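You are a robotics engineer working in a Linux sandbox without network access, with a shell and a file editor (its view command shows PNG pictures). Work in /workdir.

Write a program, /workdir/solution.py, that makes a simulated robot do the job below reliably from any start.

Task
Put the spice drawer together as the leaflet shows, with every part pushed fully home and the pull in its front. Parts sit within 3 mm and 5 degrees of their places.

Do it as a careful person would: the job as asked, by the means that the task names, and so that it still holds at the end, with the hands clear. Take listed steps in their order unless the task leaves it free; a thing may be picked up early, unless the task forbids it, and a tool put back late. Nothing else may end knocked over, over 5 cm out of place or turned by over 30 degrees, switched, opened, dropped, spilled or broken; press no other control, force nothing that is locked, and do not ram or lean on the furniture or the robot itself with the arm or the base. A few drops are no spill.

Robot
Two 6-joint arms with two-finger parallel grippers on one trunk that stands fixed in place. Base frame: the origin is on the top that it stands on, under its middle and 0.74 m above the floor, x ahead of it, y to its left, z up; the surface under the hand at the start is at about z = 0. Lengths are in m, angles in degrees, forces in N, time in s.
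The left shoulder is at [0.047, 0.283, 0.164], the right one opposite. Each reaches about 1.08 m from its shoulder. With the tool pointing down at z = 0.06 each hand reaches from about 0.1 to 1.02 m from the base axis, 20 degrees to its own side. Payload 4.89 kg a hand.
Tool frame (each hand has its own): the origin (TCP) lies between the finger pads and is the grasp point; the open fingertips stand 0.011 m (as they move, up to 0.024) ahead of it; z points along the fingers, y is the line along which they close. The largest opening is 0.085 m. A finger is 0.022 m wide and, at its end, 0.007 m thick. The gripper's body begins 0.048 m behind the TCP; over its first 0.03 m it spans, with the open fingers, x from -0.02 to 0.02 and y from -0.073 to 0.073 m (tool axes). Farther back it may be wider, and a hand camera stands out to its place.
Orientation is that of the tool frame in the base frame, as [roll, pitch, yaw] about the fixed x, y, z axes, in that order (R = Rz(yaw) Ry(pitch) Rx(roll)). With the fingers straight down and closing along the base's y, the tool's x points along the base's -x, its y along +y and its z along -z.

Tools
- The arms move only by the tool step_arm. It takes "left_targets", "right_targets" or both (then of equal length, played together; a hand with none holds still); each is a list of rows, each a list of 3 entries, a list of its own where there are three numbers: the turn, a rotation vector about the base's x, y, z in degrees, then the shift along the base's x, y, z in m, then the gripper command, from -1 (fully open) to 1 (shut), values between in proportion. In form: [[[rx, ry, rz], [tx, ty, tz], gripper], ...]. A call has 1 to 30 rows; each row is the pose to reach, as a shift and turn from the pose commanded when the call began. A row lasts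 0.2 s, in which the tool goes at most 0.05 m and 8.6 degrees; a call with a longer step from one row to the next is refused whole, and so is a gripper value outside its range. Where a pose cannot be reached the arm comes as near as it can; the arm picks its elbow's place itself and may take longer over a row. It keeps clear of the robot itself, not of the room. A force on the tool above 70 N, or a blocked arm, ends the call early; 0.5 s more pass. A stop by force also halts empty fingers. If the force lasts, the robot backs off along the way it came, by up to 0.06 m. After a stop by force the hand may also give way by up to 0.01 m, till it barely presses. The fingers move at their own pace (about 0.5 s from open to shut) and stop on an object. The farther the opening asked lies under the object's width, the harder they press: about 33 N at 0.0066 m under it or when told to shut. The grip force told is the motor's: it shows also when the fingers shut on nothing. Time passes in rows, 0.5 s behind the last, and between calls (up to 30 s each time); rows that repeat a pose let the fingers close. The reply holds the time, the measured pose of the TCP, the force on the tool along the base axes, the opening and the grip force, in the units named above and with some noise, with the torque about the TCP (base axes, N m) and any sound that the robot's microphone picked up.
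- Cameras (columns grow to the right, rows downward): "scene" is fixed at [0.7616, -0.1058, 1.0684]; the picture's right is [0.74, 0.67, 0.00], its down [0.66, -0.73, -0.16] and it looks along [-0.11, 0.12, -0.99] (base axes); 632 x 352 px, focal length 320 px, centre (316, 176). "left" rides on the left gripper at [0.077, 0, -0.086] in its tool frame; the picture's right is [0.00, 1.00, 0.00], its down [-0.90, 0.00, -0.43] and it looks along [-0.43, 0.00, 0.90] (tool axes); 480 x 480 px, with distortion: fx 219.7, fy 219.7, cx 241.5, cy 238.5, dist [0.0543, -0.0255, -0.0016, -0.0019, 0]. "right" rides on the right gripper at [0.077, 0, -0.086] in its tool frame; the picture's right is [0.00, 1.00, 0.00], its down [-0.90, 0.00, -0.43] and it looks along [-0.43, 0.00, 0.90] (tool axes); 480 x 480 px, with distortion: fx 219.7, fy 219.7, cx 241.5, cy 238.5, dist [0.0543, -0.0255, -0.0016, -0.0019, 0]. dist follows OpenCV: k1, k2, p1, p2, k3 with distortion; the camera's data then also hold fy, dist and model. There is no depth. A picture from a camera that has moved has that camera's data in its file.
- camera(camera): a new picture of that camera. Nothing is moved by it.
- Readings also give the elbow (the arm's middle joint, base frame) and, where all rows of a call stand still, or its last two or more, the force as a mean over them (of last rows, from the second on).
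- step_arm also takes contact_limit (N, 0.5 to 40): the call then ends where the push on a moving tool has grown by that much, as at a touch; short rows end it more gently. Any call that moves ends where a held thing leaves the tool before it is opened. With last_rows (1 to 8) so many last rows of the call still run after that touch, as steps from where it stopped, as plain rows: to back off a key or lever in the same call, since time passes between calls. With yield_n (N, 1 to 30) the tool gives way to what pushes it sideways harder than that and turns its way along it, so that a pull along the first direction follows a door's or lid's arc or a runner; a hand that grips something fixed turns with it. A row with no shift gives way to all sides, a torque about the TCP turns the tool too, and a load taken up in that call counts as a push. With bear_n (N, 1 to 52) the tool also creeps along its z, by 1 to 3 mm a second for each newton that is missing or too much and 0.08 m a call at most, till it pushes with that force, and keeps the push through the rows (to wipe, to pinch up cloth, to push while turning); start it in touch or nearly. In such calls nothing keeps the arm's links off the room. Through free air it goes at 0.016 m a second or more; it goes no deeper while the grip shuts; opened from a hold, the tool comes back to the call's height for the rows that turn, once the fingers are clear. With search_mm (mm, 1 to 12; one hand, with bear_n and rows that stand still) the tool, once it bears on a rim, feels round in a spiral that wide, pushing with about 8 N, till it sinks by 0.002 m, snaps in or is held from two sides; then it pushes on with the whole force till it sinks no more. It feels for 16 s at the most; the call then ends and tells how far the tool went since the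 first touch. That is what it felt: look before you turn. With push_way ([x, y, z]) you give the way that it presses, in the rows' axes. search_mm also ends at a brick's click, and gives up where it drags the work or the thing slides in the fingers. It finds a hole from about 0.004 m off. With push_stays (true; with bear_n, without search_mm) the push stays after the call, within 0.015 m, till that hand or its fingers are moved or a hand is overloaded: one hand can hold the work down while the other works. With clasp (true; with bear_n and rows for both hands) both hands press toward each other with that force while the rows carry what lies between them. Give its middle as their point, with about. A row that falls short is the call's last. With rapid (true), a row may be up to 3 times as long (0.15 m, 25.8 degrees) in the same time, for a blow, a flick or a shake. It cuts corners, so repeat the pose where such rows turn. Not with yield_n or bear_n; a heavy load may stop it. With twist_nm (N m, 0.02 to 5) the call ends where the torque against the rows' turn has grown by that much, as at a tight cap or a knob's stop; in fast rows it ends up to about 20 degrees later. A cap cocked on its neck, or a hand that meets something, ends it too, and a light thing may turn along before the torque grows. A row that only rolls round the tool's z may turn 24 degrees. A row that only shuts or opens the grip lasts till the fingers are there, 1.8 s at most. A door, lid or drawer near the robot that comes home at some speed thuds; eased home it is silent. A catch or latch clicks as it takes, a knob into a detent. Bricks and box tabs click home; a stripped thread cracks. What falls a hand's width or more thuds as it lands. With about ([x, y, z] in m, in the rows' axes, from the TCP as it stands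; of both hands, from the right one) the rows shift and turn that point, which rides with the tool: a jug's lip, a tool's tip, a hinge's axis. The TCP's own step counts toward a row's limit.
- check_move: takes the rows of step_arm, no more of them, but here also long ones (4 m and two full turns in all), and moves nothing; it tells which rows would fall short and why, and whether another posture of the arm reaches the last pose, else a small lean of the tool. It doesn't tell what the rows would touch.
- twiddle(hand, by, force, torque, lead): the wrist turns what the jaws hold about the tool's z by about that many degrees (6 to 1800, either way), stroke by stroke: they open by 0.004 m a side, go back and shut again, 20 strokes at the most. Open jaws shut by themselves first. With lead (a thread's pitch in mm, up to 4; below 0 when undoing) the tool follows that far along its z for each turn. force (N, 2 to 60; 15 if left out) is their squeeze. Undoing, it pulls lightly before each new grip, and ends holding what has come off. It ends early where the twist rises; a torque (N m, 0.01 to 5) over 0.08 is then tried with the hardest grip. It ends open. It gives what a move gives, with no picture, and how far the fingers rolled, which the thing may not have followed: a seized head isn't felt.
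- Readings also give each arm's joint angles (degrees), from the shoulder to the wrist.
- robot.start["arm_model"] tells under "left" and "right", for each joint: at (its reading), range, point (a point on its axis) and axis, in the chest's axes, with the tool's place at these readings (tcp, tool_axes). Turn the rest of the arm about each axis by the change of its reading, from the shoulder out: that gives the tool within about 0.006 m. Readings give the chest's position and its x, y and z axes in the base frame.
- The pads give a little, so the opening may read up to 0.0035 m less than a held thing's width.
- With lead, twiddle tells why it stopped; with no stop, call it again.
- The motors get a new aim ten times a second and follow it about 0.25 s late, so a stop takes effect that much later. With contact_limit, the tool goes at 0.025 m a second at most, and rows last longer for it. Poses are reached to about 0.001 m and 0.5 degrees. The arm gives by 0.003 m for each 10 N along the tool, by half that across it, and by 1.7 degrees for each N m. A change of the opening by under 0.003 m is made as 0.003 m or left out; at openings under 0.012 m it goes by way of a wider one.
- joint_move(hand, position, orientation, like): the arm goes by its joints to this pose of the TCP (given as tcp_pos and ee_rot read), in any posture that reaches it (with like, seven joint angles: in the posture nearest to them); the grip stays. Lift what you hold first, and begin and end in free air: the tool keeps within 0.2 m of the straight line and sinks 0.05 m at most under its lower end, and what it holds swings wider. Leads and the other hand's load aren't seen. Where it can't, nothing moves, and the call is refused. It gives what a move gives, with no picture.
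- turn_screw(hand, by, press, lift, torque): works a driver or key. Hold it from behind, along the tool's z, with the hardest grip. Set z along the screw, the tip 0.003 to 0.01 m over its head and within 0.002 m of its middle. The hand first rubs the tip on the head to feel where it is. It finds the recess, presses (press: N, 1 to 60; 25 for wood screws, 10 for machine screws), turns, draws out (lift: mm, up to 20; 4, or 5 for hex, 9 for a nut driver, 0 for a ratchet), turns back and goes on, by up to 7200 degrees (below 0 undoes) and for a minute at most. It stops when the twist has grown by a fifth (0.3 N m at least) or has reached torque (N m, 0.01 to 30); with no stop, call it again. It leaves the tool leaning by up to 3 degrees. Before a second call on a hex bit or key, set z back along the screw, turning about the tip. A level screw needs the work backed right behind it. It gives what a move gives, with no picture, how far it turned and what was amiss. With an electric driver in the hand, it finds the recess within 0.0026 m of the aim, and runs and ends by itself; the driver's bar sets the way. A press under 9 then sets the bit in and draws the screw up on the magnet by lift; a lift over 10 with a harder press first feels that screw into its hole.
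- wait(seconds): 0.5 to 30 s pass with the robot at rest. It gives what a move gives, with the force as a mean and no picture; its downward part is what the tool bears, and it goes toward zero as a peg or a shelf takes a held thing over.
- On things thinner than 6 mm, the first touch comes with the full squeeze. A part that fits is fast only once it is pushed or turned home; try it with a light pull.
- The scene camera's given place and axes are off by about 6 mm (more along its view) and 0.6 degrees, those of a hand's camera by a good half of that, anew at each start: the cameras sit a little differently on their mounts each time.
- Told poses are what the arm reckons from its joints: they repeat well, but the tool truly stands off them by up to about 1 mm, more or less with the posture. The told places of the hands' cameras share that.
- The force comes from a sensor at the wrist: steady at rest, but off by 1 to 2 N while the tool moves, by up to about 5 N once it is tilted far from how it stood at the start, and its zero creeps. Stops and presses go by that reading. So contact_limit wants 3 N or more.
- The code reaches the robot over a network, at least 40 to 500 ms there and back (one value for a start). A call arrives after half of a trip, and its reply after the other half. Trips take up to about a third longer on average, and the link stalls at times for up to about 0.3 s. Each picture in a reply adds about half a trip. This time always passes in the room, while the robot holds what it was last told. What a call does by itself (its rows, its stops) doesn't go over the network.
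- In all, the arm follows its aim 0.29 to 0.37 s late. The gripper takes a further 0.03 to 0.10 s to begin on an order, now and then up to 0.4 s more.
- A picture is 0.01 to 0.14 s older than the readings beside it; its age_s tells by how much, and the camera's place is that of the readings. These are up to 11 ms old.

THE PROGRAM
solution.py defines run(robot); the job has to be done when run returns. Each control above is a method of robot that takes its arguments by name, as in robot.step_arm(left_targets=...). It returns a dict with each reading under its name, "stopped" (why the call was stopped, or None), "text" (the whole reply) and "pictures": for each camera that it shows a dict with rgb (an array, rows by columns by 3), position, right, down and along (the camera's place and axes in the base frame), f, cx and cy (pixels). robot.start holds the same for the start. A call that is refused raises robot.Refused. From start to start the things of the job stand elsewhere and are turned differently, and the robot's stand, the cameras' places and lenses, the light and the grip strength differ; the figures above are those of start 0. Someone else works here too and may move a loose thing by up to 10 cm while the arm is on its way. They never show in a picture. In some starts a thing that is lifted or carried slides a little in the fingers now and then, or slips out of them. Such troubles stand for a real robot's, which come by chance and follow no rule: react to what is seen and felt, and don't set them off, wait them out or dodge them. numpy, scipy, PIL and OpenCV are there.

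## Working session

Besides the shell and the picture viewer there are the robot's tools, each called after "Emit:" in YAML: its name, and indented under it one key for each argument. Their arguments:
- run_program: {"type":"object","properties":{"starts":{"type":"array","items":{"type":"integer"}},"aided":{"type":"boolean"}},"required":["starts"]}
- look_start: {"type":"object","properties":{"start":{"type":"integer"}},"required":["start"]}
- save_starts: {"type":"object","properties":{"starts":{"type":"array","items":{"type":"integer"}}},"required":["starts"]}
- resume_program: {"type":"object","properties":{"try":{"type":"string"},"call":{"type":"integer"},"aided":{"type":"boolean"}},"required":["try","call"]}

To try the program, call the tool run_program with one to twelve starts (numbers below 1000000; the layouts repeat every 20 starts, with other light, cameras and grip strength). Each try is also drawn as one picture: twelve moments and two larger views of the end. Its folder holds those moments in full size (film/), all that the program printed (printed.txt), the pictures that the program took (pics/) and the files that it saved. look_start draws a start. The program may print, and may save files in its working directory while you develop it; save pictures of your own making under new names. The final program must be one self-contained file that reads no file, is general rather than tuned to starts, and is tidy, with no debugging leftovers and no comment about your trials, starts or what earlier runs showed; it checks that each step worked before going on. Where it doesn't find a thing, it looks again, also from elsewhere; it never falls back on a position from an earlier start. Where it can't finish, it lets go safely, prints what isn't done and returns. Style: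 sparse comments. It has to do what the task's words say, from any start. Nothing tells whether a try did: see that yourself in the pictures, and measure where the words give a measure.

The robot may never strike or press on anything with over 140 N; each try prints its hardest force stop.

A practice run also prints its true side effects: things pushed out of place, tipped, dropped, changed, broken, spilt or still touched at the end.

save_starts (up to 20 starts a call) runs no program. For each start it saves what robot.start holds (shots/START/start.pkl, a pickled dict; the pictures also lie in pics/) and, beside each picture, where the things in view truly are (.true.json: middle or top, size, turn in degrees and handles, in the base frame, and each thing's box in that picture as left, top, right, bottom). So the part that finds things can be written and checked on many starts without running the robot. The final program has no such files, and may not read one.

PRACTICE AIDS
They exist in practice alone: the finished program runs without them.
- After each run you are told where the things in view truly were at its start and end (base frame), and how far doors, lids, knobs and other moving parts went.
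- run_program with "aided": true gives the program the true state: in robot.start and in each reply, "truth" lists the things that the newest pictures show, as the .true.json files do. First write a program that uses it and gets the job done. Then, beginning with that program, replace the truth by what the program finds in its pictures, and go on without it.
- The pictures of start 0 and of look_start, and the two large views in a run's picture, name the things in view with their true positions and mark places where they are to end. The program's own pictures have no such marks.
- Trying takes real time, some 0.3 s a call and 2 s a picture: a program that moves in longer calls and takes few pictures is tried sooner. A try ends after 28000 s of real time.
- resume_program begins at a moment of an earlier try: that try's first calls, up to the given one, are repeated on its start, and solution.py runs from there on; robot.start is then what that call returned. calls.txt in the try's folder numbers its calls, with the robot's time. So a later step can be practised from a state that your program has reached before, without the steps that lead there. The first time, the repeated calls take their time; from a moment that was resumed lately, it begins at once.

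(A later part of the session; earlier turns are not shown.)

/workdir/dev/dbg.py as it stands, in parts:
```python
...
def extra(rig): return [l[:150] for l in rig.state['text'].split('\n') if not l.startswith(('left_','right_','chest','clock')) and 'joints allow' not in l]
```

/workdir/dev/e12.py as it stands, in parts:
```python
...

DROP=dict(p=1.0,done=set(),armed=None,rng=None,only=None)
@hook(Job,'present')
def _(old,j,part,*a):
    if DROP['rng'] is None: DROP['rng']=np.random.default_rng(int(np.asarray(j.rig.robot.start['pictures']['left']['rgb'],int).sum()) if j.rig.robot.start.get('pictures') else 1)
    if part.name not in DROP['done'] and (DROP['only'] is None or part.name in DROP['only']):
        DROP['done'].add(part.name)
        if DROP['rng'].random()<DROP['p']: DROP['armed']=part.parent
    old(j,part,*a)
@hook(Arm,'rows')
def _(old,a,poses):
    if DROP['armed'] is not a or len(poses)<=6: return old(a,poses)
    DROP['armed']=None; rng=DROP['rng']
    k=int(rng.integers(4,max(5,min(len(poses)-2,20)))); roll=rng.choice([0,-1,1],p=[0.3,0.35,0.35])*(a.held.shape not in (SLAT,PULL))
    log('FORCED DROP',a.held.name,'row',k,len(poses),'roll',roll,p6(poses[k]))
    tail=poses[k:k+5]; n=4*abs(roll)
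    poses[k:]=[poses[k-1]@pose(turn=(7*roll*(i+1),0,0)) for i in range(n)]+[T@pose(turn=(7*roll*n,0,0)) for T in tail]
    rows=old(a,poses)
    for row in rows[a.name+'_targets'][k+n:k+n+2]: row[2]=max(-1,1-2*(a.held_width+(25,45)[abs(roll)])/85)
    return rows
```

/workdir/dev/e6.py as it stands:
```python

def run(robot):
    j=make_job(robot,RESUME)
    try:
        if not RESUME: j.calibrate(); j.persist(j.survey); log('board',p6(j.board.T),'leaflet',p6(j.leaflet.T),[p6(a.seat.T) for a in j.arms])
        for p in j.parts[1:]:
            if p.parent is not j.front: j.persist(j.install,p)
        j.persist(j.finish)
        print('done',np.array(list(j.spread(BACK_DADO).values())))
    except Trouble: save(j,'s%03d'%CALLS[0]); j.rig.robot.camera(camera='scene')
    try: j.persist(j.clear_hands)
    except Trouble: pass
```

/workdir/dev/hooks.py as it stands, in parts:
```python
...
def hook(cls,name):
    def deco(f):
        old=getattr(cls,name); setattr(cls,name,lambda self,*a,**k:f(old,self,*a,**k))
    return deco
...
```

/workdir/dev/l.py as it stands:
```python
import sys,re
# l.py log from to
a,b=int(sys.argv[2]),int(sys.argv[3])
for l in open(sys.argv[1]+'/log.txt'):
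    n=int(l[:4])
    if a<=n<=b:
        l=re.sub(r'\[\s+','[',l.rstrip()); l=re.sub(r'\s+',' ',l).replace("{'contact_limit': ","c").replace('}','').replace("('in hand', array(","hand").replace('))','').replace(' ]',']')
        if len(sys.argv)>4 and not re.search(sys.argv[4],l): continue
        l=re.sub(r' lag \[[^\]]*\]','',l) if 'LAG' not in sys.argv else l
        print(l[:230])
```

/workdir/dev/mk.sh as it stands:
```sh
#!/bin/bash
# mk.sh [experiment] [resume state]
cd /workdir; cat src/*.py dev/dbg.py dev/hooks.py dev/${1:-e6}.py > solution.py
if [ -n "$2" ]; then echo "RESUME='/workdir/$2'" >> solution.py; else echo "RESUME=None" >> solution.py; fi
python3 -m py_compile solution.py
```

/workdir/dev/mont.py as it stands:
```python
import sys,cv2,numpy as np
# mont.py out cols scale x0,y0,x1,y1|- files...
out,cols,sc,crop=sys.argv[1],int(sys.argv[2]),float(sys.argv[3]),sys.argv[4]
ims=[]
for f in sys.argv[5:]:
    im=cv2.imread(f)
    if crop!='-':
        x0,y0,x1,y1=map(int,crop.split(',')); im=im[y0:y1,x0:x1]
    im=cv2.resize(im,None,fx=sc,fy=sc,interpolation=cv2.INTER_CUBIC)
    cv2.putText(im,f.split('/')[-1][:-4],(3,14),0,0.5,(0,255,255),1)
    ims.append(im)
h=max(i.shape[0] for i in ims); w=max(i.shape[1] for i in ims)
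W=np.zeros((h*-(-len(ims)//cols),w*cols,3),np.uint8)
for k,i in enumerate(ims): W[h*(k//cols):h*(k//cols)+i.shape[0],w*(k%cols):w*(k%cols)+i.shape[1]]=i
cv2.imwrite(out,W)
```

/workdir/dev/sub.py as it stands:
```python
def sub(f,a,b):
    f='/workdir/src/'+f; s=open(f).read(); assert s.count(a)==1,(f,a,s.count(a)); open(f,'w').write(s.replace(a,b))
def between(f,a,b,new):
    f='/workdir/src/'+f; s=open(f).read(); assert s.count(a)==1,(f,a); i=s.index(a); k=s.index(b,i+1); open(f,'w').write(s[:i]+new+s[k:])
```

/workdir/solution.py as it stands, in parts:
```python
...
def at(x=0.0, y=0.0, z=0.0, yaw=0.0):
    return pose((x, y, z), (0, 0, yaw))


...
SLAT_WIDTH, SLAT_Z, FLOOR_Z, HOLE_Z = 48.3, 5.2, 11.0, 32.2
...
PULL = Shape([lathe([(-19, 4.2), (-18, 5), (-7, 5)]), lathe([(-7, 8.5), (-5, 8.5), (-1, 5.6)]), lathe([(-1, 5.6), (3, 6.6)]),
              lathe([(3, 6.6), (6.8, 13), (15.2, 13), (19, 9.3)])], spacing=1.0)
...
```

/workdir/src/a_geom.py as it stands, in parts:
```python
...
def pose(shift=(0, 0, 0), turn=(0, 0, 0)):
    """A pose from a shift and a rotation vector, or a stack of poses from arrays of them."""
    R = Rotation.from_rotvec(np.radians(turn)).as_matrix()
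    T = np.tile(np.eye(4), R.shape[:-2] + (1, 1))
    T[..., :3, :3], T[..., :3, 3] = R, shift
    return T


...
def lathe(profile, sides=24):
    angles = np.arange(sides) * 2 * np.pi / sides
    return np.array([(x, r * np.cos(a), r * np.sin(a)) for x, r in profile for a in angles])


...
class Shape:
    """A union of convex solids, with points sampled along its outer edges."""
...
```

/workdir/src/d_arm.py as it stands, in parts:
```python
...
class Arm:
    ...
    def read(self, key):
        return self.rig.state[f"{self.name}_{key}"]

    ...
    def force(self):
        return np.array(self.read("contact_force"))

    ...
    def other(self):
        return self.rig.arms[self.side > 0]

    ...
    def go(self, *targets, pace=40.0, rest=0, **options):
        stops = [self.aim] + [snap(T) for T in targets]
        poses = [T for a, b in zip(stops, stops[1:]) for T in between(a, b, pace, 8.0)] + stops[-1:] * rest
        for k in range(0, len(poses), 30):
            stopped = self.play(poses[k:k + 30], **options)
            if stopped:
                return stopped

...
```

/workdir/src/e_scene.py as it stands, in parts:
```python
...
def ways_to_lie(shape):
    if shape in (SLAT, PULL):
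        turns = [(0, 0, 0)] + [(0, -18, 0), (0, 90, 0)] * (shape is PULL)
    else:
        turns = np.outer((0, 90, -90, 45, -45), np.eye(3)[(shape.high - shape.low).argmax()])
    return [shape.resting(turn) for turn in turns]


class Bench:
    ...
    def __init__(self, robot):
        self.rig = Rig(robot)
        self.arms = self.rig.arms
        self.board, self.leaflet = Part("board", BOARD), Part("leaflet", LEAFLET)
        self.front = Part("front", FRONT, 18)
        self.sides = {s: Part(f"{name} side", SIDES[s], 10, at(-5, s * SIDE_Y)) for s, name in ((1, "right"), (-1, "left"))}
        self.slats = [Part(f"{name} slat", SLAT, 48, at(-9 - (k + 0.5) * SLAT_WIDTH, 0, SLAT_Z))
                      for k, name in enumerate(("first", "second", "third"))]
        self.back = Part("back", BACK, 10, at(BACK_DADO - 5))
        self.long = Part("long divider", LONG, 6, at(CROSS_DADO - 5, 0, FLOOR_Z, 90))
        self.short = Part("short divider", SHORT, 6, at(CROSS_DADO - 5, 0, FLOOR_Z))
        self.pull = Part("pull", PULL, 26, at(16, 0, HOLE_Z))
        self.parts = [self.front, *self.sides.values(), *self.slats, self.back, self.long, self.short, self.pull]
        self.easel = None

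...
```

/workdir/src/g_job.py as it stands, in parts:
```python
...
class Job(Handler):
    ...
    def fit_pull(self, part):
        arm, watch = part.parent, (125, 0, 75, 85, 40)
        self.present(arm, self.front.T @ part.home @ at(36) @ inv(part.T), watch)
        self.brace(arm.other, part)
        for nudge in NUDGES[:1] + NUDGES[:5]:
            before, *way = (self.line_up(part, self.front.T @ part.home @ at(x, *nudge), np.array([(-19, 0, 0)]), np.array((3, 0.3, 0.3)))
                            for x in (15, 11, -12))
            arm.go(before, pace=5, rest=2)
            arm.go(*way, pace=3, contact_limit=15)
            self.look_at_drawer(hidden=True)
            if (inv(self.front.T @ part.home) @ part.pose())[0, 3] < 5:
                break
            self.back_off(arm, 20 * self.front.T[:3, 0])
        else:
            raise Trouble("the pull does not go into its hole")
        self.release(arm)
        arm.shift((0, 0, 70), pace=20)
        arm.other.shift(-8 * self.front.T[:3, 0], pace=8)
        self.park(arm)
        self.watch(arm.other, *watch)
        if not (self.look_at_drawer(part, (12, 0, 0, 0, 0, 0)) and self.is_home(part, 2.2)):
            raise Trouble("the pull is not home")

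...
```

```bash
cd /workdir; grep -h -i -o "sound.*\|click.*\|thud.*" runs/049*/log.txt | cut -c1-80 | sort | uniq -c | sort -rn | head; for r in runs/049*; do python3 dev/l.py $r 200 400 "c15.* w 2[4-6].* part \[-" | cut -c1-150; done; ls start0 start0/pics
```

```text
 257 583 l 10 c15 at [641.6 45.3 59.2] F [14. -0.5 -0.8] M [0.07 -0.31 0.] w 25.2 part [-7.39 0.23 1.3 0.16 -1.42 0.06]
 236 533 l 10 c15 at [646.5 44.5 58.5] F [3.5 1. -0.9] M [-0.16 0.23 -0.01] w 25.7 part [-6.16 0.63 0.48 0.08 -1.02 -0.37] stopped in row 10 (left han
 266 624 l 10 c15 at [643.2 -54.3 58.8] F [1. 1.4 0.] M [-0.14 0.12 0.01] w 25.5 part [-5.35 -0.25 0.73 -0.55 -0.73 0.06] stopped in row 10 (left hand
 249 586 l 10 c15 at [644.7 96.3 59.] F [13.9 -0.7 -0.1] M [0.08 -0.24 -0.04] w 25.6 part [-6.78 0.49 1.03 -0.54 -0.8 0.15]
 302 716 l 10 c15 at [640.7 95.7 58.9] F [1.6 0.2 -1.1] M [-0.04 -0.09 -0.01] w 25.3 part [-7.31 -0.35 0.71 0.1 -0.8 -0.28] stopped in row 10 (left ha
 358 849 l 10 c15 at [637.8 95. 58.7] F [0.8 0.2 0.8] M [-0.03 0.05 0.] w 25.6 part [-6.19 -0.14 0.44 0.42 -0.27 -0.59] stopped in row 10 (left hand):
 248 537 l 10 c15 at [643.3 46.6 58.4] F [14. -0.3 -2.] M [0. -0.19 -0.01] w 25.5 part [-7.07 0.64 1.29 -0.64 -0.92 0.35]
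 260 565 l 10 c15 at [651.2 44.2 57.2] F [1.4 -0.1 -0.7] M [-0.01 -0.06 0.02] w 25.7 part [-6.04 0.23 -0.07 0.13 0.38 0.08] stopped in row 10 (left ha
 317 680 l 9 c15 at [627.1 48.2 57.7] F [0.9 0.1 -2.] M [-0.01 -0.1 0.01] w 25.2 part [-6.81 0.44 0.56 0.48 -0.05 -0.11] stopped in row 9 (left hand):
 262 588 l 10 c15 at [641.3 95.5 56.7] F [2. 0.7 -1.1] M [-0.12 -0.04 0.] w 25.1 part [-6.88 0.72 -0.1 -0.54 -0.6 0.24] stopped in row 10 (left hand):
start0:
pics

start0/pics:
000_left.json
000_left.png
000_right.json
000_right.png
000_scene.json
000_scene.png
```

```bash
cd /workdir; python3 - <<'E'
exec(open('dev/sub.py').read())
between('b_kit.py',"PULL = Shape(","\n\n\ndef chocks","""PULL = Shape([lathe([(-19, 4.2), (-18, 5), (-7.4, 5)]), lathe([(-7.4, 8.5), (-5.4, 8.5), (-1.4, 6.5)]), lathe([(-1.4, 6.5), (2.2, 6.8)]),
              lathe([(2.2, 6.8), (6.6, 13), (14.9, 13), (17.6, 10.7), (19, 5)])], spacing=1.0)""")
E
cat > dev/e16.py <<'E'
exec(open('/workdir/dev/e6.py').read()) if 0 else None
E
cat dev/e6.py > dev/e16.py; cat >> dev/e16.py <<'E'
@hook(Job,'release')
def _(old,j,arm):
    if arm.held is j.pull:
        for k in range(3):
            arm.go(pose(-4*j.front.T[:3,0])@arm.aim,pace=1.5,rest=2)
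            print(arm.pose[:3,3],arm.force,arm.other.pose[:3,3],arm.other.force,extra(j.rig))
            if abs(arm.force[0])>32: break
        arm.go(pose(8*j.front.T[:3,0])@arm.aim,pace=2,rest=2)
        print(arm.pose[:3,3],arm.force,arm.other.pose[:3,3],arm.other.force,extra(j.rig))
    old(j,arm)
E
grep SAVED runs/049_start134/log.txt | tail -3; dev/mk.sh e16 runs/049_start134/s229.pkl; ls runs/049_start134/s2*
```

```text
 206   443 SAVED s206
 227   485 SAVED s227
 258   553 SAVED s258
runs/049_start134/s206.pkl
runs/049_start134/s227.pkl
runs/049_start134/s258.pkl
```

```bash
cd /workdir; dev/mk.sh e16 runs/049_start134/s227.pkl
```

```text
(no output)
```

Emit:
resume_program:
  try: "049_start134"
  call: 227
  aided: true

```text
start 134: the program ran to its end; ended at 607 s after 56 calls; force stops 0; side effects: none; picture: runs/050_start134/film.png
truly, at the start (base frame, m): left drawer side middle [0.521, -0.115, 0.035], turned 90.0 degrees; right drawer side middle [0.521, 0.205, 0.035], turned 90.0 degrees; cedar bottom slat middle [0.455, -0.255, 0.021], turned 93.0 degrees; cedar bottom slat middle [0.54, -0.255, 0.021], turned 88.0 degrees; cedar bottom slat middle [0.625, -0.255, 0.021], turned 92.0 degrees; ash drawer back middle [0.44, 0.335, 0.035], turned 90.0 degrees; long cherry divider middle [0.5, 0.345, 0.027], turned 90.0 degrees; short cherry divider middle [0.56, 0.335, 0.027], turned 90.0 degrees; turned beech pull middle [0.649, 0.301, 0.022], turned 90.0 degrees; walnut drawer front middle [0.614, 0.045, 0.038], turned 90.0 degrees; spice drawer kit board middle [0.55, 0.045, 0.011], turned 90.0 degrees; spice drawer leaflet middle [0.236, 0.02, 0.133], turned 85.0 degrees
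truly, at the end (base frame, m): left drawer side middle [0.527, -0.009, 0.035], turned 89.0 degrees; right drawer side middle [0.528, 0.105, 0.035], turned 89.0 degrees; cedar bottom slat middle [0.534, 0.048, 0.017], turned 89.0 degrees; cedar bottom slat middle [0.582, 0.048, 0.017], turned 89.0 degrees; cedar bottom slat middle [0.486, 0.049, 0.017], turned 89.0 degrees; ash drawer back middle [0.456, 0.049, 0.035], turned 89.0 degrees; long cherry divider middle [0.534, 0.048, 0.038], turned -1.0 degrees; short cherry divider middle [0.534, 0.049, 0.038], turned -91.0 degrees; turned beech pull middle [0.632, 0.047, 0.04], turned 90.0 degrees
[642.4  47.4  56.7] [9.1 0.1 0.6] [433.2  47.3  42.4] [-8.   1.2  0.1] []
[640.9  47.4  57. ] [14.3  0.3 -0.4] [431.9  47.3  42.5] [-12.5   0.7   0.9] []
[638.3  47.3  57.8] [19.4 -0.4 -1. ] [429.8  47.6  42.3] [-18.5   0.9   2.3] []
[642.2  46.6  56.7] [ 5.6 -0.4  0.6] [433.2  47.5  42.4] [-8.1  0.7  0. ] []
done [-0.32  0.53]
```

```bash
cd /workdir; sed -i 's/for k in range(3):/for k in range(9):/; s/pose(8\*j.front/pose(4*(k+1)*j.front/' dev/e16.py; dev/mk.sh e16 runs/049_start134/s227.pkl; grep "  pull \[" runs/050_start134/log.txt | tail -2
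```

```text
 274   586        pull [ 0.78 -0.94  0.01 -0.   -0.   -0.43]
 281   598        pull [ 0.92  0.68 -0.02 -0.    0.01 -0.26]
```

Emit:
resume_program:
  try: "049_start134"
  call: 227
  aided: true

```text
start 134: the program ran to its end; ended at 1854 s after 387 calls; force stops 0; side effects: none; picture: runs/051_start134/film.png
truly, at the start (base frame, m): left drawer side middle [0.521, -0.115, 0.035], turned 90.0 degrees; right drawer side middle [0.521, 0.205, 0.035], turned 90.0 degrees; cedar bottom slat middle [0.455, -0.255, 0.021], turned 93.0 degrees; cedar bottom slat middle [0.54, -0.255, 0.021], turned 88.0 degrees; cedar bottom slat middle [0.625, -0.255, 0.021], turned 92.0 degrees; ash drawer back middle [0.44, 0.335, 0.035], turned 90.0 degrees; long cherry divider middle [0.5, 0.345, 0.027], turned 90.0 degrees; short cherry divider middle [0.56, 0.335, 0.027], turned 90.0 degrees; turned beech pull middle [0.649, 0.301, 0.022], turned 90.0 degrees; walnut drawer front middle [0.614, 0.045, 0.038], turned 90.0 degrees; spice drawer kit board middle [0.55, 0.045, 0.011], turned 90.0 degrees; spice drawer leaflet middle [0.236, 0.02, 0.133], turned 85.0 degrees
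truly, at the end (base frame, m): left drawer side middle [0.527, -0.01, 0.035], turned 90.0 degrees; right drawer side middle [0.528, 0.105, 0.035], turned 90.0 degrees; cedar bottom slat middle [0.534, 0.047, 0.017], turned 90.0 degrees; cedar bottom slat middle [0.582, 0.048, 0.017], turned 90.0 degrees; cedar bottom slat middle [0.486, 0.047, 0.017], turned 90.0 degrees; ash drawer back middle [0.456, 0.047, 0.035], turned 89.0 degrees; long cherry divider middle [0.534, 0.048, 0.038], turned 0.0 degrees; short cherry divider middle [0.534, 0.048, 0.038], turned -91.0 degrees; turned beech pull middle [0.672, 0.037, 0.028], turned 97.0 degrees
[643.7  47.3  56.3] [9.5 0.4 1.7] [433.4  47.2  42.2] [-7.1  0.6  0.3] []
[641.7  47.4  56.5] [14.3  0.2  0.1] [431.6  47.4  42.2] [-12.9   0.8   1.2] []
[639.3  47.8  56.5] [20.6  0.3  0.5] [430.   47.4  42.2] [-17.9   1.    2.2] []
[635.1  48.   56.5] [19.8 -0.9 -0.9] [429.6  47.4  42.2] [-19.1   0.9   2.7] []
[631.7  47.2  56.6] [20.2 -0.5 -1.1] [429.5  47.4  42.2] [-19.1   0.9   2.4] []
[628.6  47.8  56.7] [25.4  0.1 -0.6] [428.1  47.6  42.3] [-23.2   0.9   2.8] []
[626.7  47.8  57.5] [30.2 -0.6 -0.7] [426.6  47.8  42.4] [-28.1   1.4   3.6] []
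[624.9  48.1  58.2] [35.1 -1.2 -0.2] [425.2  48.1  42.4] [-32.7   1.3   4.2] []
[644.6  47.   55.8] [-1.1 -1.2  2.3] [435.1  47.2  42.2] [-1.   0.5 -0.6] []
 270   572 TROUBLE the pull is not home
 314   736 TROUBLE the pull is no longer where it was
 360   907 TROUBLE the pull lay so that it could not be taken
 392  1013 TROUBLE the pull lay so that it could not be taken
 450  1196 TROUBLE the pull can't be found
 504  1405 TROUBLE the pull can't be found
 558  1610 TROUBLE the pull can't be found
 612  1820 TROUBLE the pull can't be found
```

```bash
cd /workdir; grep "  pull \[" runs/051_start134/log.txt | tail -2; tail -30 runs/051_start134/calls.txt | cut -c1-100 | head -8
```

```text
 358   900        pull [92.29  3.95 22.21 -0.04 -0.03  9.09]
 390  1005        pull [ 111.34    1.51   28.56  119.3    25.16 -114.57]
585 1730.5 s camera
586 1734.5 s step_arm
587 1739.0 s step_arm
588 1739.1 s camera
589 1743.3 s step_arm
590 1743.4 s camera
591 1746.2 s step_arm
592 1746.3 s camera
```

```bash
cd /workdir; python3 dev/l.py runs/051_start134 246 460 "TRUE|TROUBLE|search|CHOOSE|SHOVE|^ ?[0-9]+ [0-9]+ pull|c[456] |bear" | cut -c1-170 | head -50; ls runs/051_start134/*.jpg | head -20 | xargs -n1 basename | tr '\n' ' '
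```

```text
 246 528 pull hand[1.03, -1.14, -0.78, 0.12, -2.91, -0.87]
 247 528 TRUE turned beech pull [653. 47. 39.] yaw 94.0 tilt 92
 248 533 TRUE left drawer side [527. -10. 35.] yaw 90.0 tilt 0
 248 533 TRUE right drawer side [527. 105. 35.] yaw 90.0 tilt 0
 248 533 TRUE cedar bottom slat [534. 47. 17.] yaw 90.0 tilt 0
 248 533 TRUE cedar bottom slat [582. 47. 17.] yaw 90.0 tilt 0
 248 533 TRUE cedar bottom slat [486. 48. 17.] yaw 90.0 tilt 0
 248 533 TRUE long cherry divider [533. 48. 38.] yaw 0.0 tilt 0
 248 533 TRUE short cherry divider [533. 47. 38.] yaw -90.0 tilt 0
 248 533 TRUE turned beech pull [631. 48. 41.] yaw 90.0 tilt 91
 248 533 TRUE walnut drawer front [615. 48. 38.] yaw 90.0 tilt 0
 259 551 TRUE turned beech pull [640. 47. 40.] yaw 89.0 tilt 92
 260 556 TRUE turned beech pull [642. 54. 28.] yaw 97.0 tilt 127
 270 572 pull [-0.8 0.25 -0. -0. 0. -0.17]
 270 572 TROUBLE the pull is not home
 288 614 search pull 0.35 [-232.35 -138.81 34.55 -88.16 -38.59 144.72] mid [317.11 -93.23 34.45]
 306 684 search pull 0.60 [91.36 5.43 24.7 21.06 17.32 8.08] mid [640.94 50.74 24.47]
 311 728 CHOOSE pull left [13. 0. 17.39 -0. 180. 0.] 26 24 False strain 0
 314 736 pull [91.97 3.73 24.56 6.14 16.07 9.76]
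 314 736 TROUBLE the pull is no longer where it was
 332 777 search pull 0.31 [5.4 -0.78 66.17 12.48 -36.68 175.01] mid [555. 44.58 66.]
 350 844 search pull 0.56 [92.5 4.09 22.22 -0.04 -0.03 20.12] mid [642.07 49.4 21.99]
 355 888 SHOVE pull
 358 900 pull [92.29 3.95 22.21 -0.04 -0.03 9.09]
 359 905 l 27 c4 at [642.5 48.4 62.] F [-0.9 -0.6 0.7] M [0.03 -0.23 0.03] w 0.0 stopped in row 20 (left hand): the force on the tool changed by as much as was asked; the
 360 905 TRUE turned beech pull [659. 54. 29.] yaw 110.0 tilt 162
 360 907 l 6 {'bear_n': 5, 'contact_limit': 20 at [672. 48.3 61.8] F [0. -1.3 2.5] M [0.04 -0.04 0.05] w 0.0
 360 907 TROUBLE the pull lay so that it could not be taken
 361 907 TRUE turned beech pull [661. 47. 28.] yaw 109.0 tilt 174
 382 951 search pull 0.65 [110.38 1.62 28.57 121.36 21.4 -118.13] mid [659.95 46.92 28.33]
 387 994 SHOVE pull
 390 1005 pull [111.34 1.51 28.56 119.3 25.16 -114.57]
 391 1011 l 30 c4 at [661. 46.8 70.3] F [0. 0.3 -0.2] M [-0.01 0.01 0.04] w 0.0 stopped in row 22 (left hand): the force on the tool changed by as much as was asked; the 
 392 1011 TRUE turned beech pull [673. 36. 28.] yaw 95.0 tilt 131
 392 1013 l 6 {'bear_n': 5, 'contact_limit': 20 at [681.6 26.3 67.2] F [-0.9 0.4 -0.1] M [-0.06 -0.11 0.04] w 0.0
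 392 1013 TROUBLE the pull lay so that it could not be taken
 414 1057 search pull 0.35 [117.92 1.67 18.59 -10.46 83.65 9.82] mid [667.49 46.97 18.34]
 432 1127 search pull 0.43 [116.95 -2.89 28.28 -13.58 89.23 13.52] mid [666.52 42.4 28.03]
 450 1196 search pull 0.43 [-246.12 -116.85 62.26 -18.94 -39.34 -129.73] mid [303.38 -71.28 62.19]
 450 1196 TROUBLE the pull can't be found
v001_left.jpg v002_left.jpg v002_right.jpg v003_left.jpg v003_right.jpg v004_left.jpg v004_right.jpg v005_left.jpg v005_right.jpg v022_left.jpg v022_right.jpg v023_left.jpg v040_left.jpg v040_right.jpg v041_left.jpg v050_left.jpg v050_right.jpg v051_left.jpg 
```

```bash
cd /workdir; R=runs/051_start134; python3 dev/mont.py v/a.png 3 0.55 - $R/v004_left.jpg $R/v004_right.jpg $R/v005_right.jpg $R/v023_left.jpg $R/v041_left.jpg $R/v051_left.jpg
```

```text
(no output)
```

View /workdir/v/a.png

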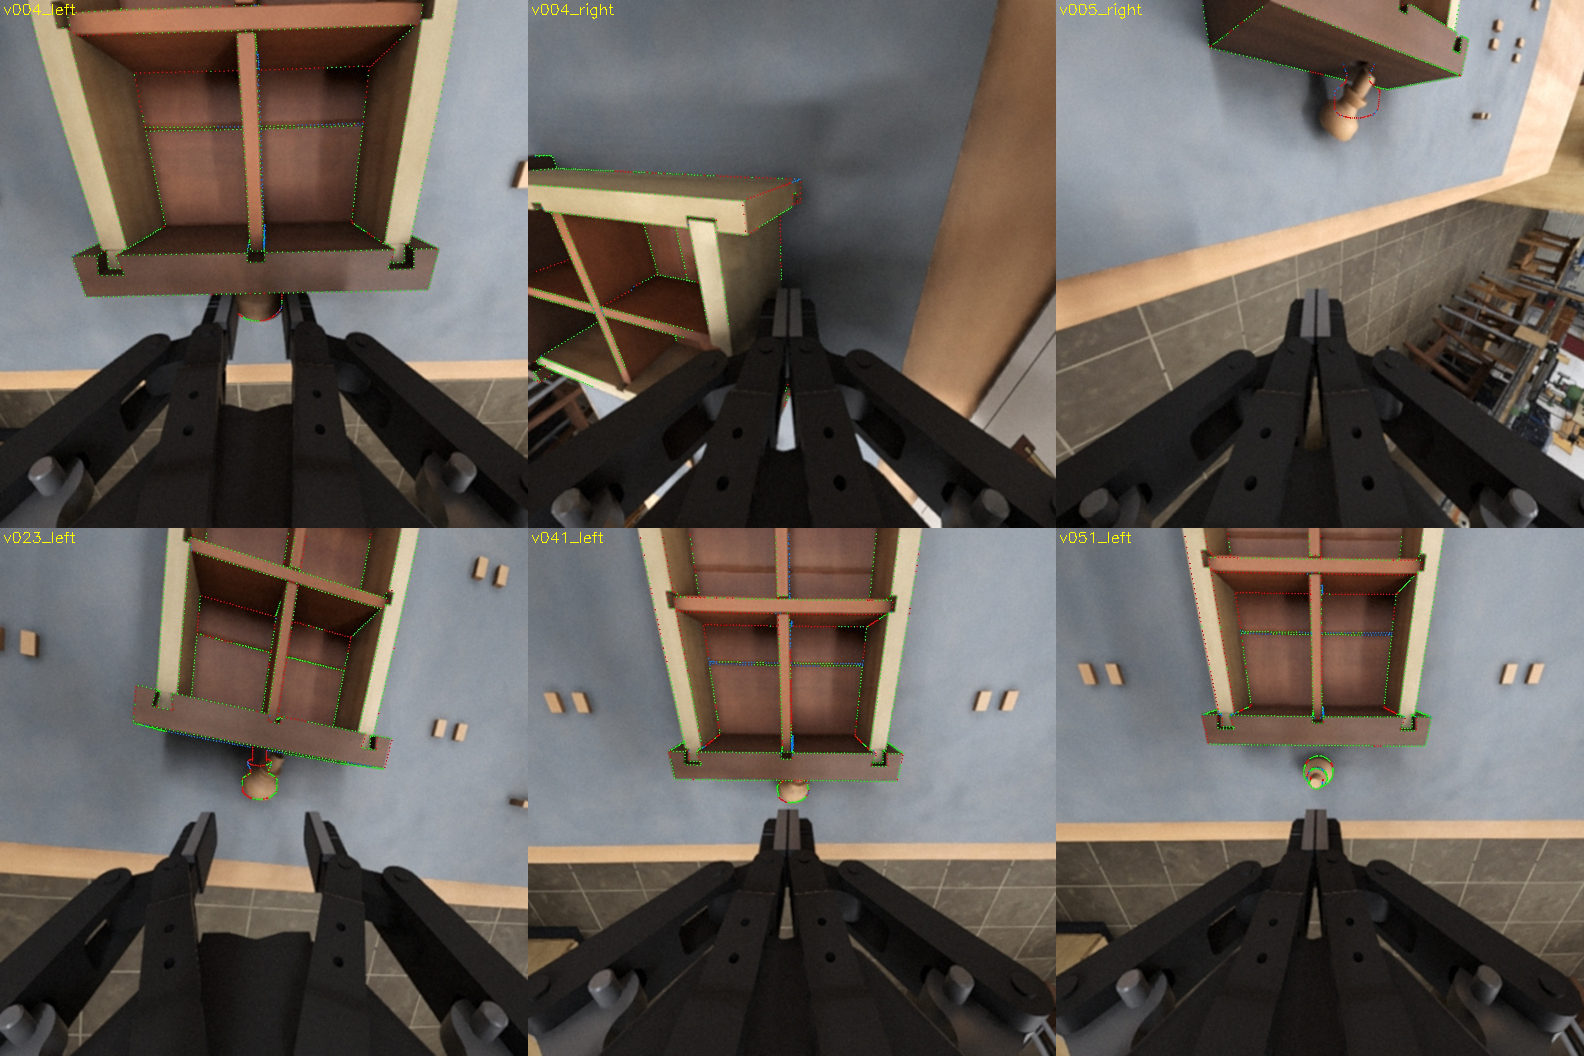

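```bash
cd /workdir; for r in runs/0[34]*; do [ -f $r/log.txt ] || continue; grep -q FORCED $r/log.txt && continue; grep -q "slipped out" $r/log.txt || continue; echo == $r; grep -B2 "TROUBLE.*slipped out" $r/log.txt | tr -s ' ' | sed -e 's/lag \[[^]]*\]//; s/F \[.*\] w/w/' | cut -c1-150 | head -4; done 2>/dev/null | head -70
```

```text
== runs/031_start41
 241 454 TRUE short cherry divider [560. 335. 44.] yaw 90.0 tilt 0
 241 455 l 2 at [560.1 312.8 57.4]  w 6.0 part [ 23.2 288.81 5.47 -0.07 0.03 179.47]
 242 457 TROUBLE the short divider slipped out of the fingers
== runs/031_start43
 49 124 TRUE left drawer side [ 521. -116. 51.] yaw 90.0 tilt 0
 49 125 r 2 at [ 561.8 -116.1 67.2]  w 10.0 part [ -3.43 -102.43 15.66 -0.2 0.02 0.47]
 50 126 TROUBLE the left side slipped out of the fingers
== runs/032_start47
 51 133 r 2 at [ 563.3 -113.1 65.4]  w 9.9 part [ -4.87 -101.38 15.77 0.18 0.03 -0.03]
 52 133 TRUE left drawer side [522. -79. 35.] yaw 90.0 tilt 0
 52 135 TROUBLE the left side slipped out of the fingers
== runs/033_start74
 244 609 l 2 at [559.9 313.1 57.1]  w 5.9 part [ 24.94 290.85 4.96 -0. 0.05 179.79]
 245 609 TRUE short cherry divider [599. 309. 12.] yaw 83.0 tilt 90
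 245 612 TROUBLE the short divider slipped out of the fingers
== runs/035_start72
 29 91 r 2 at [513.2 204. 67.1]  w 9.9 part [ -3.12 102.26 16.72 -0.05 -0.21 -0.04]
 30 91 TRUE right drawer side [473. 233. 17.] yaw -90.0 tilt 96
 30 93 TROUBLE the right side slipped out of the fingers
== runs/038_start87
 190 450 l 2 at [499.6 345.9 56.8]  w 6.0 part [299.21 45.89 4.97 0.01 -0.14 90.97]
 191 450 TRUE long cherry divider [512. 254. 27.] yaw 62.0 tilt 0
 191 452 TROUBLE the long divider slipped out of the fingers
--
== runs/045_start109
 30 90 l 2 at [562.1 204.8 67.2]  w 9.9 part [ -4.35 103.32 16.45 -0.15 -0.09 0.01]
 31 90 TRUE right drawer side [529. 178. 17.] yaw -90.0 tilt 96
 31 92 TROUBLE the right side slipped out of the fingers
--
== runs/047_start106
 389 905 l 2 at [244.1 193.6 56.5]  w 5.9 part [ 12.56 293.26 4.28 0.18 0.01 -179.29]
 390 905 TRUE short cherry divider [319. 109. 27.] yaw -129.0 tilt 0
 390 910 TROUBLE the short divider slipped out of the fingers
== runs/047_start119
 204 527 TRUE long cherry divider [499. 195. 43.] yaw 90.0 tilt 0
 204 528 l 2 at [499.4 194.1 57.4]  w 6.0 part [301.5 32.55 5.39 -0.15 -0.01 -91.43]
 205 530 TROUBLE the long divider slipped out of the fingers
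== runs/049_start136
 30 84 TRUE right drawer side [521. 205. 51.] yaw 90.0 tilt 0
 30 85 l 2 at [561.7 205.1 66. ]  w 10.0 part [ -4.62 103.55 16.26 -0.1 0.01 0.01]
 31 86 TROUBLE the right side slipped out of the fingers
```

```bash
cd /workdir; python3 - <<'E'
exec(open('dev/sub.py').read())
sub('e_scene.py',"[(0, -18, 0), (0, 90, 0)] * (shape is PULL)","[(0, -18, 0), (0, 41, 0), (0, 90, 0)] * (shape is PULL)")
sub('e_scene.py','at(16, 0, HOLE_Z))','at(16.5, 0, HOLE_Z - 0.9))')
sub('g_job.py',"self.front.T @ part.home @ at(x, *nudge)","self.front.T @ at(16 + x, 0, HOLE_Z) @ at(0, *nudge)")
s=open('dev/e12.py').read()
s=s.replace("def _(old,j,part,*a):\n","def _(old,j,arm,*a):\n    part=arm.held\n    if not part: return old(j,arm,*a)\n").replace("    old(j,part,*a)","    old(j,arm,*a)")
s=s.replace("np.random.default_rng(int(","np.random.default_rng(SEED+int(").replace("DROP=dict(","SEED=0\nDROP=dict(").replace("rng.integers(4,max(5,min(len(poses)-2,20)))","rng.integers(2,max(5,min(len(poses)-2,12)))")
open('dev/e12.py','w').write(s)
E
dev/mk.sh e12 runs/049_start134/s227.pkl; sed -i 's/^SEED=0/SEED=1/' solution.py; grep -n "at(16 + x" src/g_job.py
```

```text
216:            before, *way = (self.line_up(part, self.front.T @ at(16 + x, 0, HOLE_Z) @ at(0, *nudge), np.array([(-19, 0, 0)]), np.array((3, 0.3, 0.3)))
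```

Emit:
resume_program:
  try: "049_start134"
  call: 227
  aided: true

```text
start 134: the program crashed; ended at 503 s after 9 calls; force stops 0; side effects: drawer knob is still touched; picture: runs/052_start134/film.png
truly, at the start (base frame, m): left drawer side middle [0.521, -0.115, 0.035], turned 90.0 degrees; right drawer side middle [0.521, 0.205, 0.035], turned 90.0 degrees; cedar bottom slat middle [0.455, -0.255, 0.021], turned 93.0 degrees; cedar bottom slat middle [0.54, -0.255, 0.021], turned 88.0 degrees; cedar bottom slat middle [0.625, -0.255, 0.021], turned 92.0 degrees; ash drawer back middle [0.44, 0.335, 0.035], turned 90.0 degrees; long cherry divider middle [0.5, 0.345, 0.027], turned 90.0 degrees; short cherry divider middle [0.56, 0.335, 0.027], turned 90.0 degrees; turned beech pull middle [0.649, 0.301, 0.022], turned 90.0 degrees; walnut drawer front middle [0.614, 0.045, 0.038], turned 90.0 degrees; spice drawer kit board middle [0.55, 0.045, 0.011], turned 90.0 degrees; spice drawer leaflet middle [0.236, 0.02, 0.133], turned 85.0 degrees
truly, at the end (base frame, m): left drawer side middle [0.533, -0.011, 0.035], turned 90.0 degrees; right drawer side middle [0.534, 0.104, 0.035], turned 89.0 degrees; cedar bottom slat middle [0.54, 0.046, 0.017], turned 90.0 degrees; cedar bottom slat middle [0.588, 0.046, 0.017], turned 90.0 degrees; cedar bottom slat middle [0.492, 0.047, 0.017], turned 90.0 degrees; ash drawer back middle [0.462, 0.047, 0.035], turned 90.0 degrees; long cherry divider middle [0.54, 0.046, 0.038], turned -1.0 degrees; short cherry divider middle [0.54, 0.046, 0.038], turned -90.0 degrees; turned beech pull middle [0.649, 0.301, 0.037], turned 94.0 degrees; walnut drawer front middle [0.622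, 0.046, 0.038], turned 90.0 degrees; spice drawer kit board middle [0.55, 0.045, 0.011], turned 90.0 degrees
Traceback (most recent call last):
  File "solution.py", line 1702, in run
    if p.parent is not j.front: j.persist(j.install,p)
                                ~~~~~~~~~^^^^^^^^^^^^^
  File "solution.py", line 1561, in persist
    return step(*arguments, attempt)
  File "solution.py", line 1640, in <lambda>
    old=getattr(cls,name); setattr(cls,name,lambda self,*a,**k:f(old,self,*a,**k))
                                                               ~^^^^^^^^^^^^^^^^^
  File "solution.py", line 1679, in _
    save(j,'s%03d'%CALLS[0]); log('INSTALL',part.name,attempt); old(j,part,attempt)
                                                                ~~~^^^^^^^^^^^^^^^^
  File "solution.py", line 1518, in install
    fitting.get(part.shape, self.fit_side)(part)
    ~~~~~~~~~~~~~~~~~~~~~~~~~~~~~~~~~~~~~~^^^^^^
  File "solution.py", line 1469, in fit_pull
    self.present(arm, self.front.T @ part.home @ at(36) @ inv(part.T), watch)
    ~~~~~~~~~~~~^^^^^^^^^^^^^^^^^^^^^^^^^^^^^^^^^^^^^^^^^^^^^^^^^^^^^^^^^^^^^
  File "solution.py", line 1640, in <lambda>
    old=getattr(cls,name); setattr(cls,name,lambda self,*a,**k:f(old,self,*a,**k))
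                                                               ~^^^^^^^^^^^^^^^^^
  File "solution.py", line 1715, in _
    if DROP['rng'] is None: DROP['rng']=np.random.default_rng(SEED+int(np.asarray(j.rig.robot.start['pictures']['left']['rgb'],int).sum()) if j.rig.robot.start.get('pictures') else 1)
                                                                                  ~~~~~~~~~~~~~~~~~~~~~~~~~~~~~^^^^^^^^
KeyError: 'left'
```

```bash
cd /workdir; python3 dev/l.py runs/052_start134 227 900 "TRUE turned|FORCED|TROUBLE|search|CHOOSE|SHOVE|^ ?[0-9]+ [0-9]+ pull|c[456] |bear" | cut -c1-150 | head -40
```

```text
 227 485 CHOOSE pull left [13. 0. 16.23 -0. 180. 0.] 26 24 False strain 0
 232 496 pull [99.85 255.52 22.2 -0.03 -0.04 3.24]
 234 500 l 10 c6 at [663.4 302. 39.2] F [0.1 0.2 0.] M [-0.02 0.01 0.03] w 49.9
 236 501 TRUE turned beech pull [649. 301. 37.] yaw 94.0 tilt 90
```

```bash
cd /workdir; python3 - <<'E'
import re
s=open('dev/e12.py').read()
s=re.sub(r"default_rng\(SEED.*","default_rng(SEED+int(1000*j.rig.robot.start['left_tcp_pos'][0]+77*j.rig.robot.start['clock']))",s)
open('dev/e12.py','w').write(s)
E
cat > dev/pl.sh <<'E'
python3 dev/l.py runs/$1* ${2:-227} 2000 "TRUE turned|FORCED|TROUBLE|search|CHOOSE|SHOVE|bear" | cut -c1-130 | head -${3:-30}
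E
chmod +x dev/pl.sh; dev/mk.sh e12 runs/049_start134/s227.pkl; sed -i 's/^SEED=0/SEED=1/' solution.py
```

```text
(no output)
```

Emit:
resume_program:
  try: "049_start134"
  call: 227
  aided: true

```text
start 134: the program ran to its end; ended at 757 s after 90 calls; force stops 0; side effects: none; picture: runs/053_start134/film.png
truly, at the start (base frame, m): left drawer side middle [0.521, -0.115, 0.035], turned 90.0 degrees; right drawer side middle [0.521, 0.205, 0.035], turned 90.0 degrees; cedar bottom slat middle [0.455, -0.255, 0.021], turned 93.0 degrees; cedar bottom slat middle [0.54, -0.255, 0.021], turned 88.0 degrees; cedar bottom slat middle [0.625, -0.255, 0.021], turned 92.0 degrees; ash drawer back middle [0.44, 0.335, 0.035], turned 90.0 degrees; long cherry divider middle [0.5, 0.345, 0.027], turned 90.0 degrees; short cherry divider middle [0.56, 0.335, 0.027], turned 90.0 degrees; turned beech pull middle [0.649, 0.301, 0.022], turned 90.0 degrees; walnut drawer front middle [0.614, 0.045, 0.038], turned 90.0 degrees; spice drawer kit board middle [0.55, 0.045, 0.011], turned 90.0 degrees; spice drawer leaflet middle [0.236, 0.02, 0.133], turned 85.0 degrees
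truly, at the end (base frame, m): left drawer side middle [0.527, -0.01, 0.035], turned 90.0 degrees; right drawer side middle [0.528, 0.104, 0.035], turned 89.0 degrees; cedar bottom slat middle [0.534, 0.047, 0.017], turned 89.0 degrees; cedar bottom slat middle [0.582, 0.046, 0.017], turned 89.0 degrees; cedar bottom slat middle [0.486, 0.048, 0.017], turned 89.0 degrees; ash drawer back middle [0.456, 0.048, 0.035], turned 89.0 degrees; long cherry divider middle [0.534, 0.047, 0.038], turned -1.0 degrees; short cherry divider middle [0.534, 0.047, 0.038], turned -91.0 degrees; turned beech pull middle [0.632, 0.046, 0.04], turned 94.0 degrees
 237   505 TROUBLE the pull slipped out of the fingers
done [-0.04  0.58]
```

```bash
cd /workdir; dev/pl.sh 053; sed -i 's/^SEED=1/SEED=2/' solution.py
```

```text
 227 485 CHOOSE pull left [13. 0. 16.23 -0. 180. 0.] 26 24 False strain 0
 236 502 TRUE turned beech pull [649. 301. 38.] yaw 93.0 tilt 89
 236 503 FORCED DROP pull row 5 10 roll 0 [673.29 190.86 150. 1.12 -180. -0.]
 237 503 TRUE turned beech pull [582. 167. 19.] yaw 138.0 tilt 72
 237 505 TROUBLE the pull slipped out of the fingers
 238 505 TRUE turned beech pull [573. 184. 19.] yaw -106.0 tilt 73
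 255 545 search pull 0.35 [12.49 135.95 28.09 120.68 13.2 -120.61] mid [562.18 181.32 28.]
 273 615 search pull 0.75 [23.3 138.64 17.91 -32.5 45.82 -168.11] mid [572.99 184.01 17.81]
 278 659 CHOOSE pull left [13. 0. 16.23 0. 180. -0.] 26 24 False strain 0
 285 677 TRUE turned beech pull [573. 183. 35.] yaw -105.0 tilt 72
 286 678 TRUE turned beech pull [673. 46. 135.] yaw 91.0 tilt 92
 287 683 TRUE turned beech pull [673. 45. 43.] yaw 91.0 tilt 92
 296 706 TRUE turned beech pull [652. 46. 41.] yaw 88.0 tilt 89
 297 710 TRUE turned beech pull [632. 46. 42.] yaw 88.0 tilt 89
```

Emit:
resume_program:
  try: "049_start134"
  call: 227
  aided: true

```text
start 134: the program ran to its end; ended at 679 s after 72 calls; force stops 0; side effects: none; picture: runs/054_start134/film.png
truly, at the start (base frame, m): left drawer side middle [0.521, -0.115, 0.035], turned 90.0 degrees; right drawer side middle [0.521, 0.205, 0.035], turned 90.0 degrees; cedar bottom slat middle [0.455, -0.255, 0.021], turned 93.0 degrees; cedar bottom slat middle [0.54, -0.255, 0.021], turned 88.0 degrees; cedar bottom slat middle [0.625, -0.255, 0.021], turned 92.0 degrees; ash drawer back middle [0.44, 0.335, 0.035], turned 90.0 degrees; long cherry divider middle [0.5, 0.345, 0.027], turned 90.0 degrees; short cherry divider middle [0.56, 0.335, 0.027], turned 90.0 degrees; turned beech pull middle [0.649, 0.301, 0.022], turned 90.0 degrees; walnut drawer front middle [0.614, 0.045, 0.038], turned 90.0 degrees; spice drawer kit board middle [0.55, 0.045, 0.011], turned 90.0 degrees; spice drawer leaflet middle [0.236, 0.02, 0.133], turned 85.0 degrees
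truly, at the end (base frame, m): left drawer side middle [0.526, -0.011, 0.035], turned 90.0 degrees; right drawer side middle [0.527, 0.103, 0.035], turned 90.0 degrees; cedar bottom slat middle [0.533, 0.046, 0.017], turned 90.0 degrees; cedar bottom slat middle [0.581, 0.046, 0.017], turned 90.0 degrees; cedar bottom slat middle [0.485, 0.047, 0.017], turned 90.0 degrees; ash drawer back middle [0.456, 0.047, 0.035], turned 90.0 degrees; long cherry divider middle [0.533, 0.046, 0.038], turned -1.0 degrees; short cherry divider middle [0.533, 0.046, 0.038], turned -90.0 degrees; turned beech pull middle [0.631, 0.045, 0.04], turned 85.0 degrees
 237   505 TROUBLE the pull slipped out of the fingers
done [-0.04  0.52]
```

```bash
cd /workdir; dev/pl.sh 054
```

```text
 227 485 CHOOSE pull left [13. 0. 16.23 -0. 180. 0.] 26 24 False strain 0
 236 502 TRUE turned beech pull [649. 301. 38.] yaw 96.0 tilt 90
 236 503 FORCED DROP pull row 2 10 roll 0 [663. 302. 150. 7.85 -179.83 0.]
 237 503 TRUE turned beech pull [649. 292. 24.] yaw 69.0 tilt 101
 237 505 TROUBLE the pull slipped out of the fingers
 255 544 search pull 0.75 [98.52 246.34 24.43 -0.63 10.31 -5.8] mid [648.29 291.65 24.35]
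 260 588 CHOOSE pull left [13. 0. 16.23 0. 180. -0.] 26 24 False strain 0
 267 602 TRUE turned beech pull [648. 292. 40.] yaw 70.0 tilt 101
 268 603 TRUE turned beech pull [674. 45. 133.] yaw 89.0 tilt 90
 269 606 TRUE turned beech pull [674. 46. 41.] yaw 89.0 tilt 90
 278 628 TRUE turned beech pull [652. 45. 41.] yaw 90.0 tilt 90
 279 632 TRUE turned beech pull [631. 45. 42.] yaw 90.0 tilt 90
```

```bash
cd /workdir; for r in 053 054; do grep -A11 "look.*pull [0-9./]*$" runs/${r}_start134/log.txt | grep -E "look|  pull" | sed -e 's/front.*| pull/pull/' | tail -6 | tr '\n' ' ' | tr -s ' ' | cut -c1-330; echo; done; ls runs/053_start134/*.jpg | tail -6;  ls runs/054_start134/*.jpg | tail -6; ls -lt --time-style=full-iso runs | head -8 | cut -c30-
```

```text
 295 706 look 21 pull 0.92/123 295 706 pull ('in hand', array([ 0.68, 0.05, -0.72, 0.19, 1.94, 0.31])) 310 731 look 23 pull 0.82/153 310 731 pull [ 0.72 -0.15 -0.01 -0. 0.02 -0.57] 315 747 look 24 pull 0.96/44 315 747 pull [ 0.91 -0.01 -0.02 0. 0. -0.43] 

 277 628 look 13 pull 0.92/130 277 628 pull ('in hand', array([ 0.28, -0.11, 0.58, -0.02, -0.32, -0.18])) 292 654 look 15 pull 0.87/154 292 654 pull [ 0.57 -0.19 -0.02 -0.01 0.03 -0.98] 297 669 look 16 pull 0.96/45 297 669 pull [ 0.93 -0.11 -0.01 0. 0. -0.87] 

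runs/053_start134/v022_left.jpg
runs/053_start134/v022_right.jpg
runs/053_start134/v023_left.jpg
runs/053_start134/v023_right.jpg
runs/053_start134/v024_left.jpg
runs/053_start134/v024_right.jpg
runs/054_start134/v014_left.jpg
runs/054_start134/v014_right.jpg
runs/054_start134/v015_left.jpg
runs/054_start134/v015_right.jpg
runs/054_start134/v016_left.jpg
runs/054_start134/v016_right.jpg

6 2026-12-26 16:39:27.031438171 +0000 054_start134
6 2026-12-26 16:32:14.679419935 +0000 053_start134
6 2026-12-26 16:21:32.923392867 +0000 052_start134
6 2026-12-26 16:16:54.631381129 +0000 051_start134
6 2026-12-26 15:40:16.795288428 +0000 050_start134
6 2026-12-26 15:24:20.583248096 +0000 049_start133
6 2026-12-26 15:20:50.395239231 +0000 049_start136
```

```bash
cd /workdir; python3 dev/mont.py v/a.png 2 1.0 300,0,700,300 runs/053_start134/v023_right.jpg runs/054_start134/v015_right.jpg 2>&1 | tail -1; sed -n 1,20p dev/mont.py; nproc; uptime; ps aux --sort=-%cpu | head -5 | cut -c1-150
```

```text
import sys,cv2,numpy as np
# mont.py out cols scale x0,y0,x1,y1|- files...
out,cols,sc,crop=sys.argv[1],int(sys.argv[2]),float(sys.argv[3]),sys.argv[4]
ims=[]
for f in sys.argv[5:]:
    im=cv2.imread(f)
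    if crop!='-':
        x0,y0,x1,y1=map(int,crop.split(',')); im=im[y0:y1,x0:x1]
    im=cv2.resize(im,None,fx=sc,fy=sc,interpolation=cv2.INTER_CUBIC)
    cv2.putText(im,f.split('/')[-1][:-4],(3,14),0,0.5,(0,255,255),1)
    ims.append(im)
h=max(i.shape[0] for i in ims); w=max(i.shape[1] for i in ims)
W=np.zeros((h*-(-len(ims)//cols),w*cols,3),np.uint8)
for k,i in enumerate(ims): W[h*(k//cols):h*(k//cols)+i.shape[0],w*(k%cols):w*(k%cols)+i.shape[1]]=i
cv2.imwrite(out,W)
2
 16:39:54 up 12:09,  0 users,  load average: 0.02, 0.09, 0.14
USER       PID %CPU %MEM    VSZ   RSS TTY      STAT START   TIME COMMAND
root         1  0.4  0.3  67288 14496 ?        S<Ll 04:30   2:56 /process_api --firecracker-init --addr 0.0.0.0:2024 --max-ws-buffer-size 32768 --bloc
root      8675  0.3  0.0      0     0 ?        I    11:42   1:04 [kdamond.0]
root     11844  0.0  0.0      0     0 ?        I    16:12   0:00 [kworker/0:2-virtio_vsock]
```

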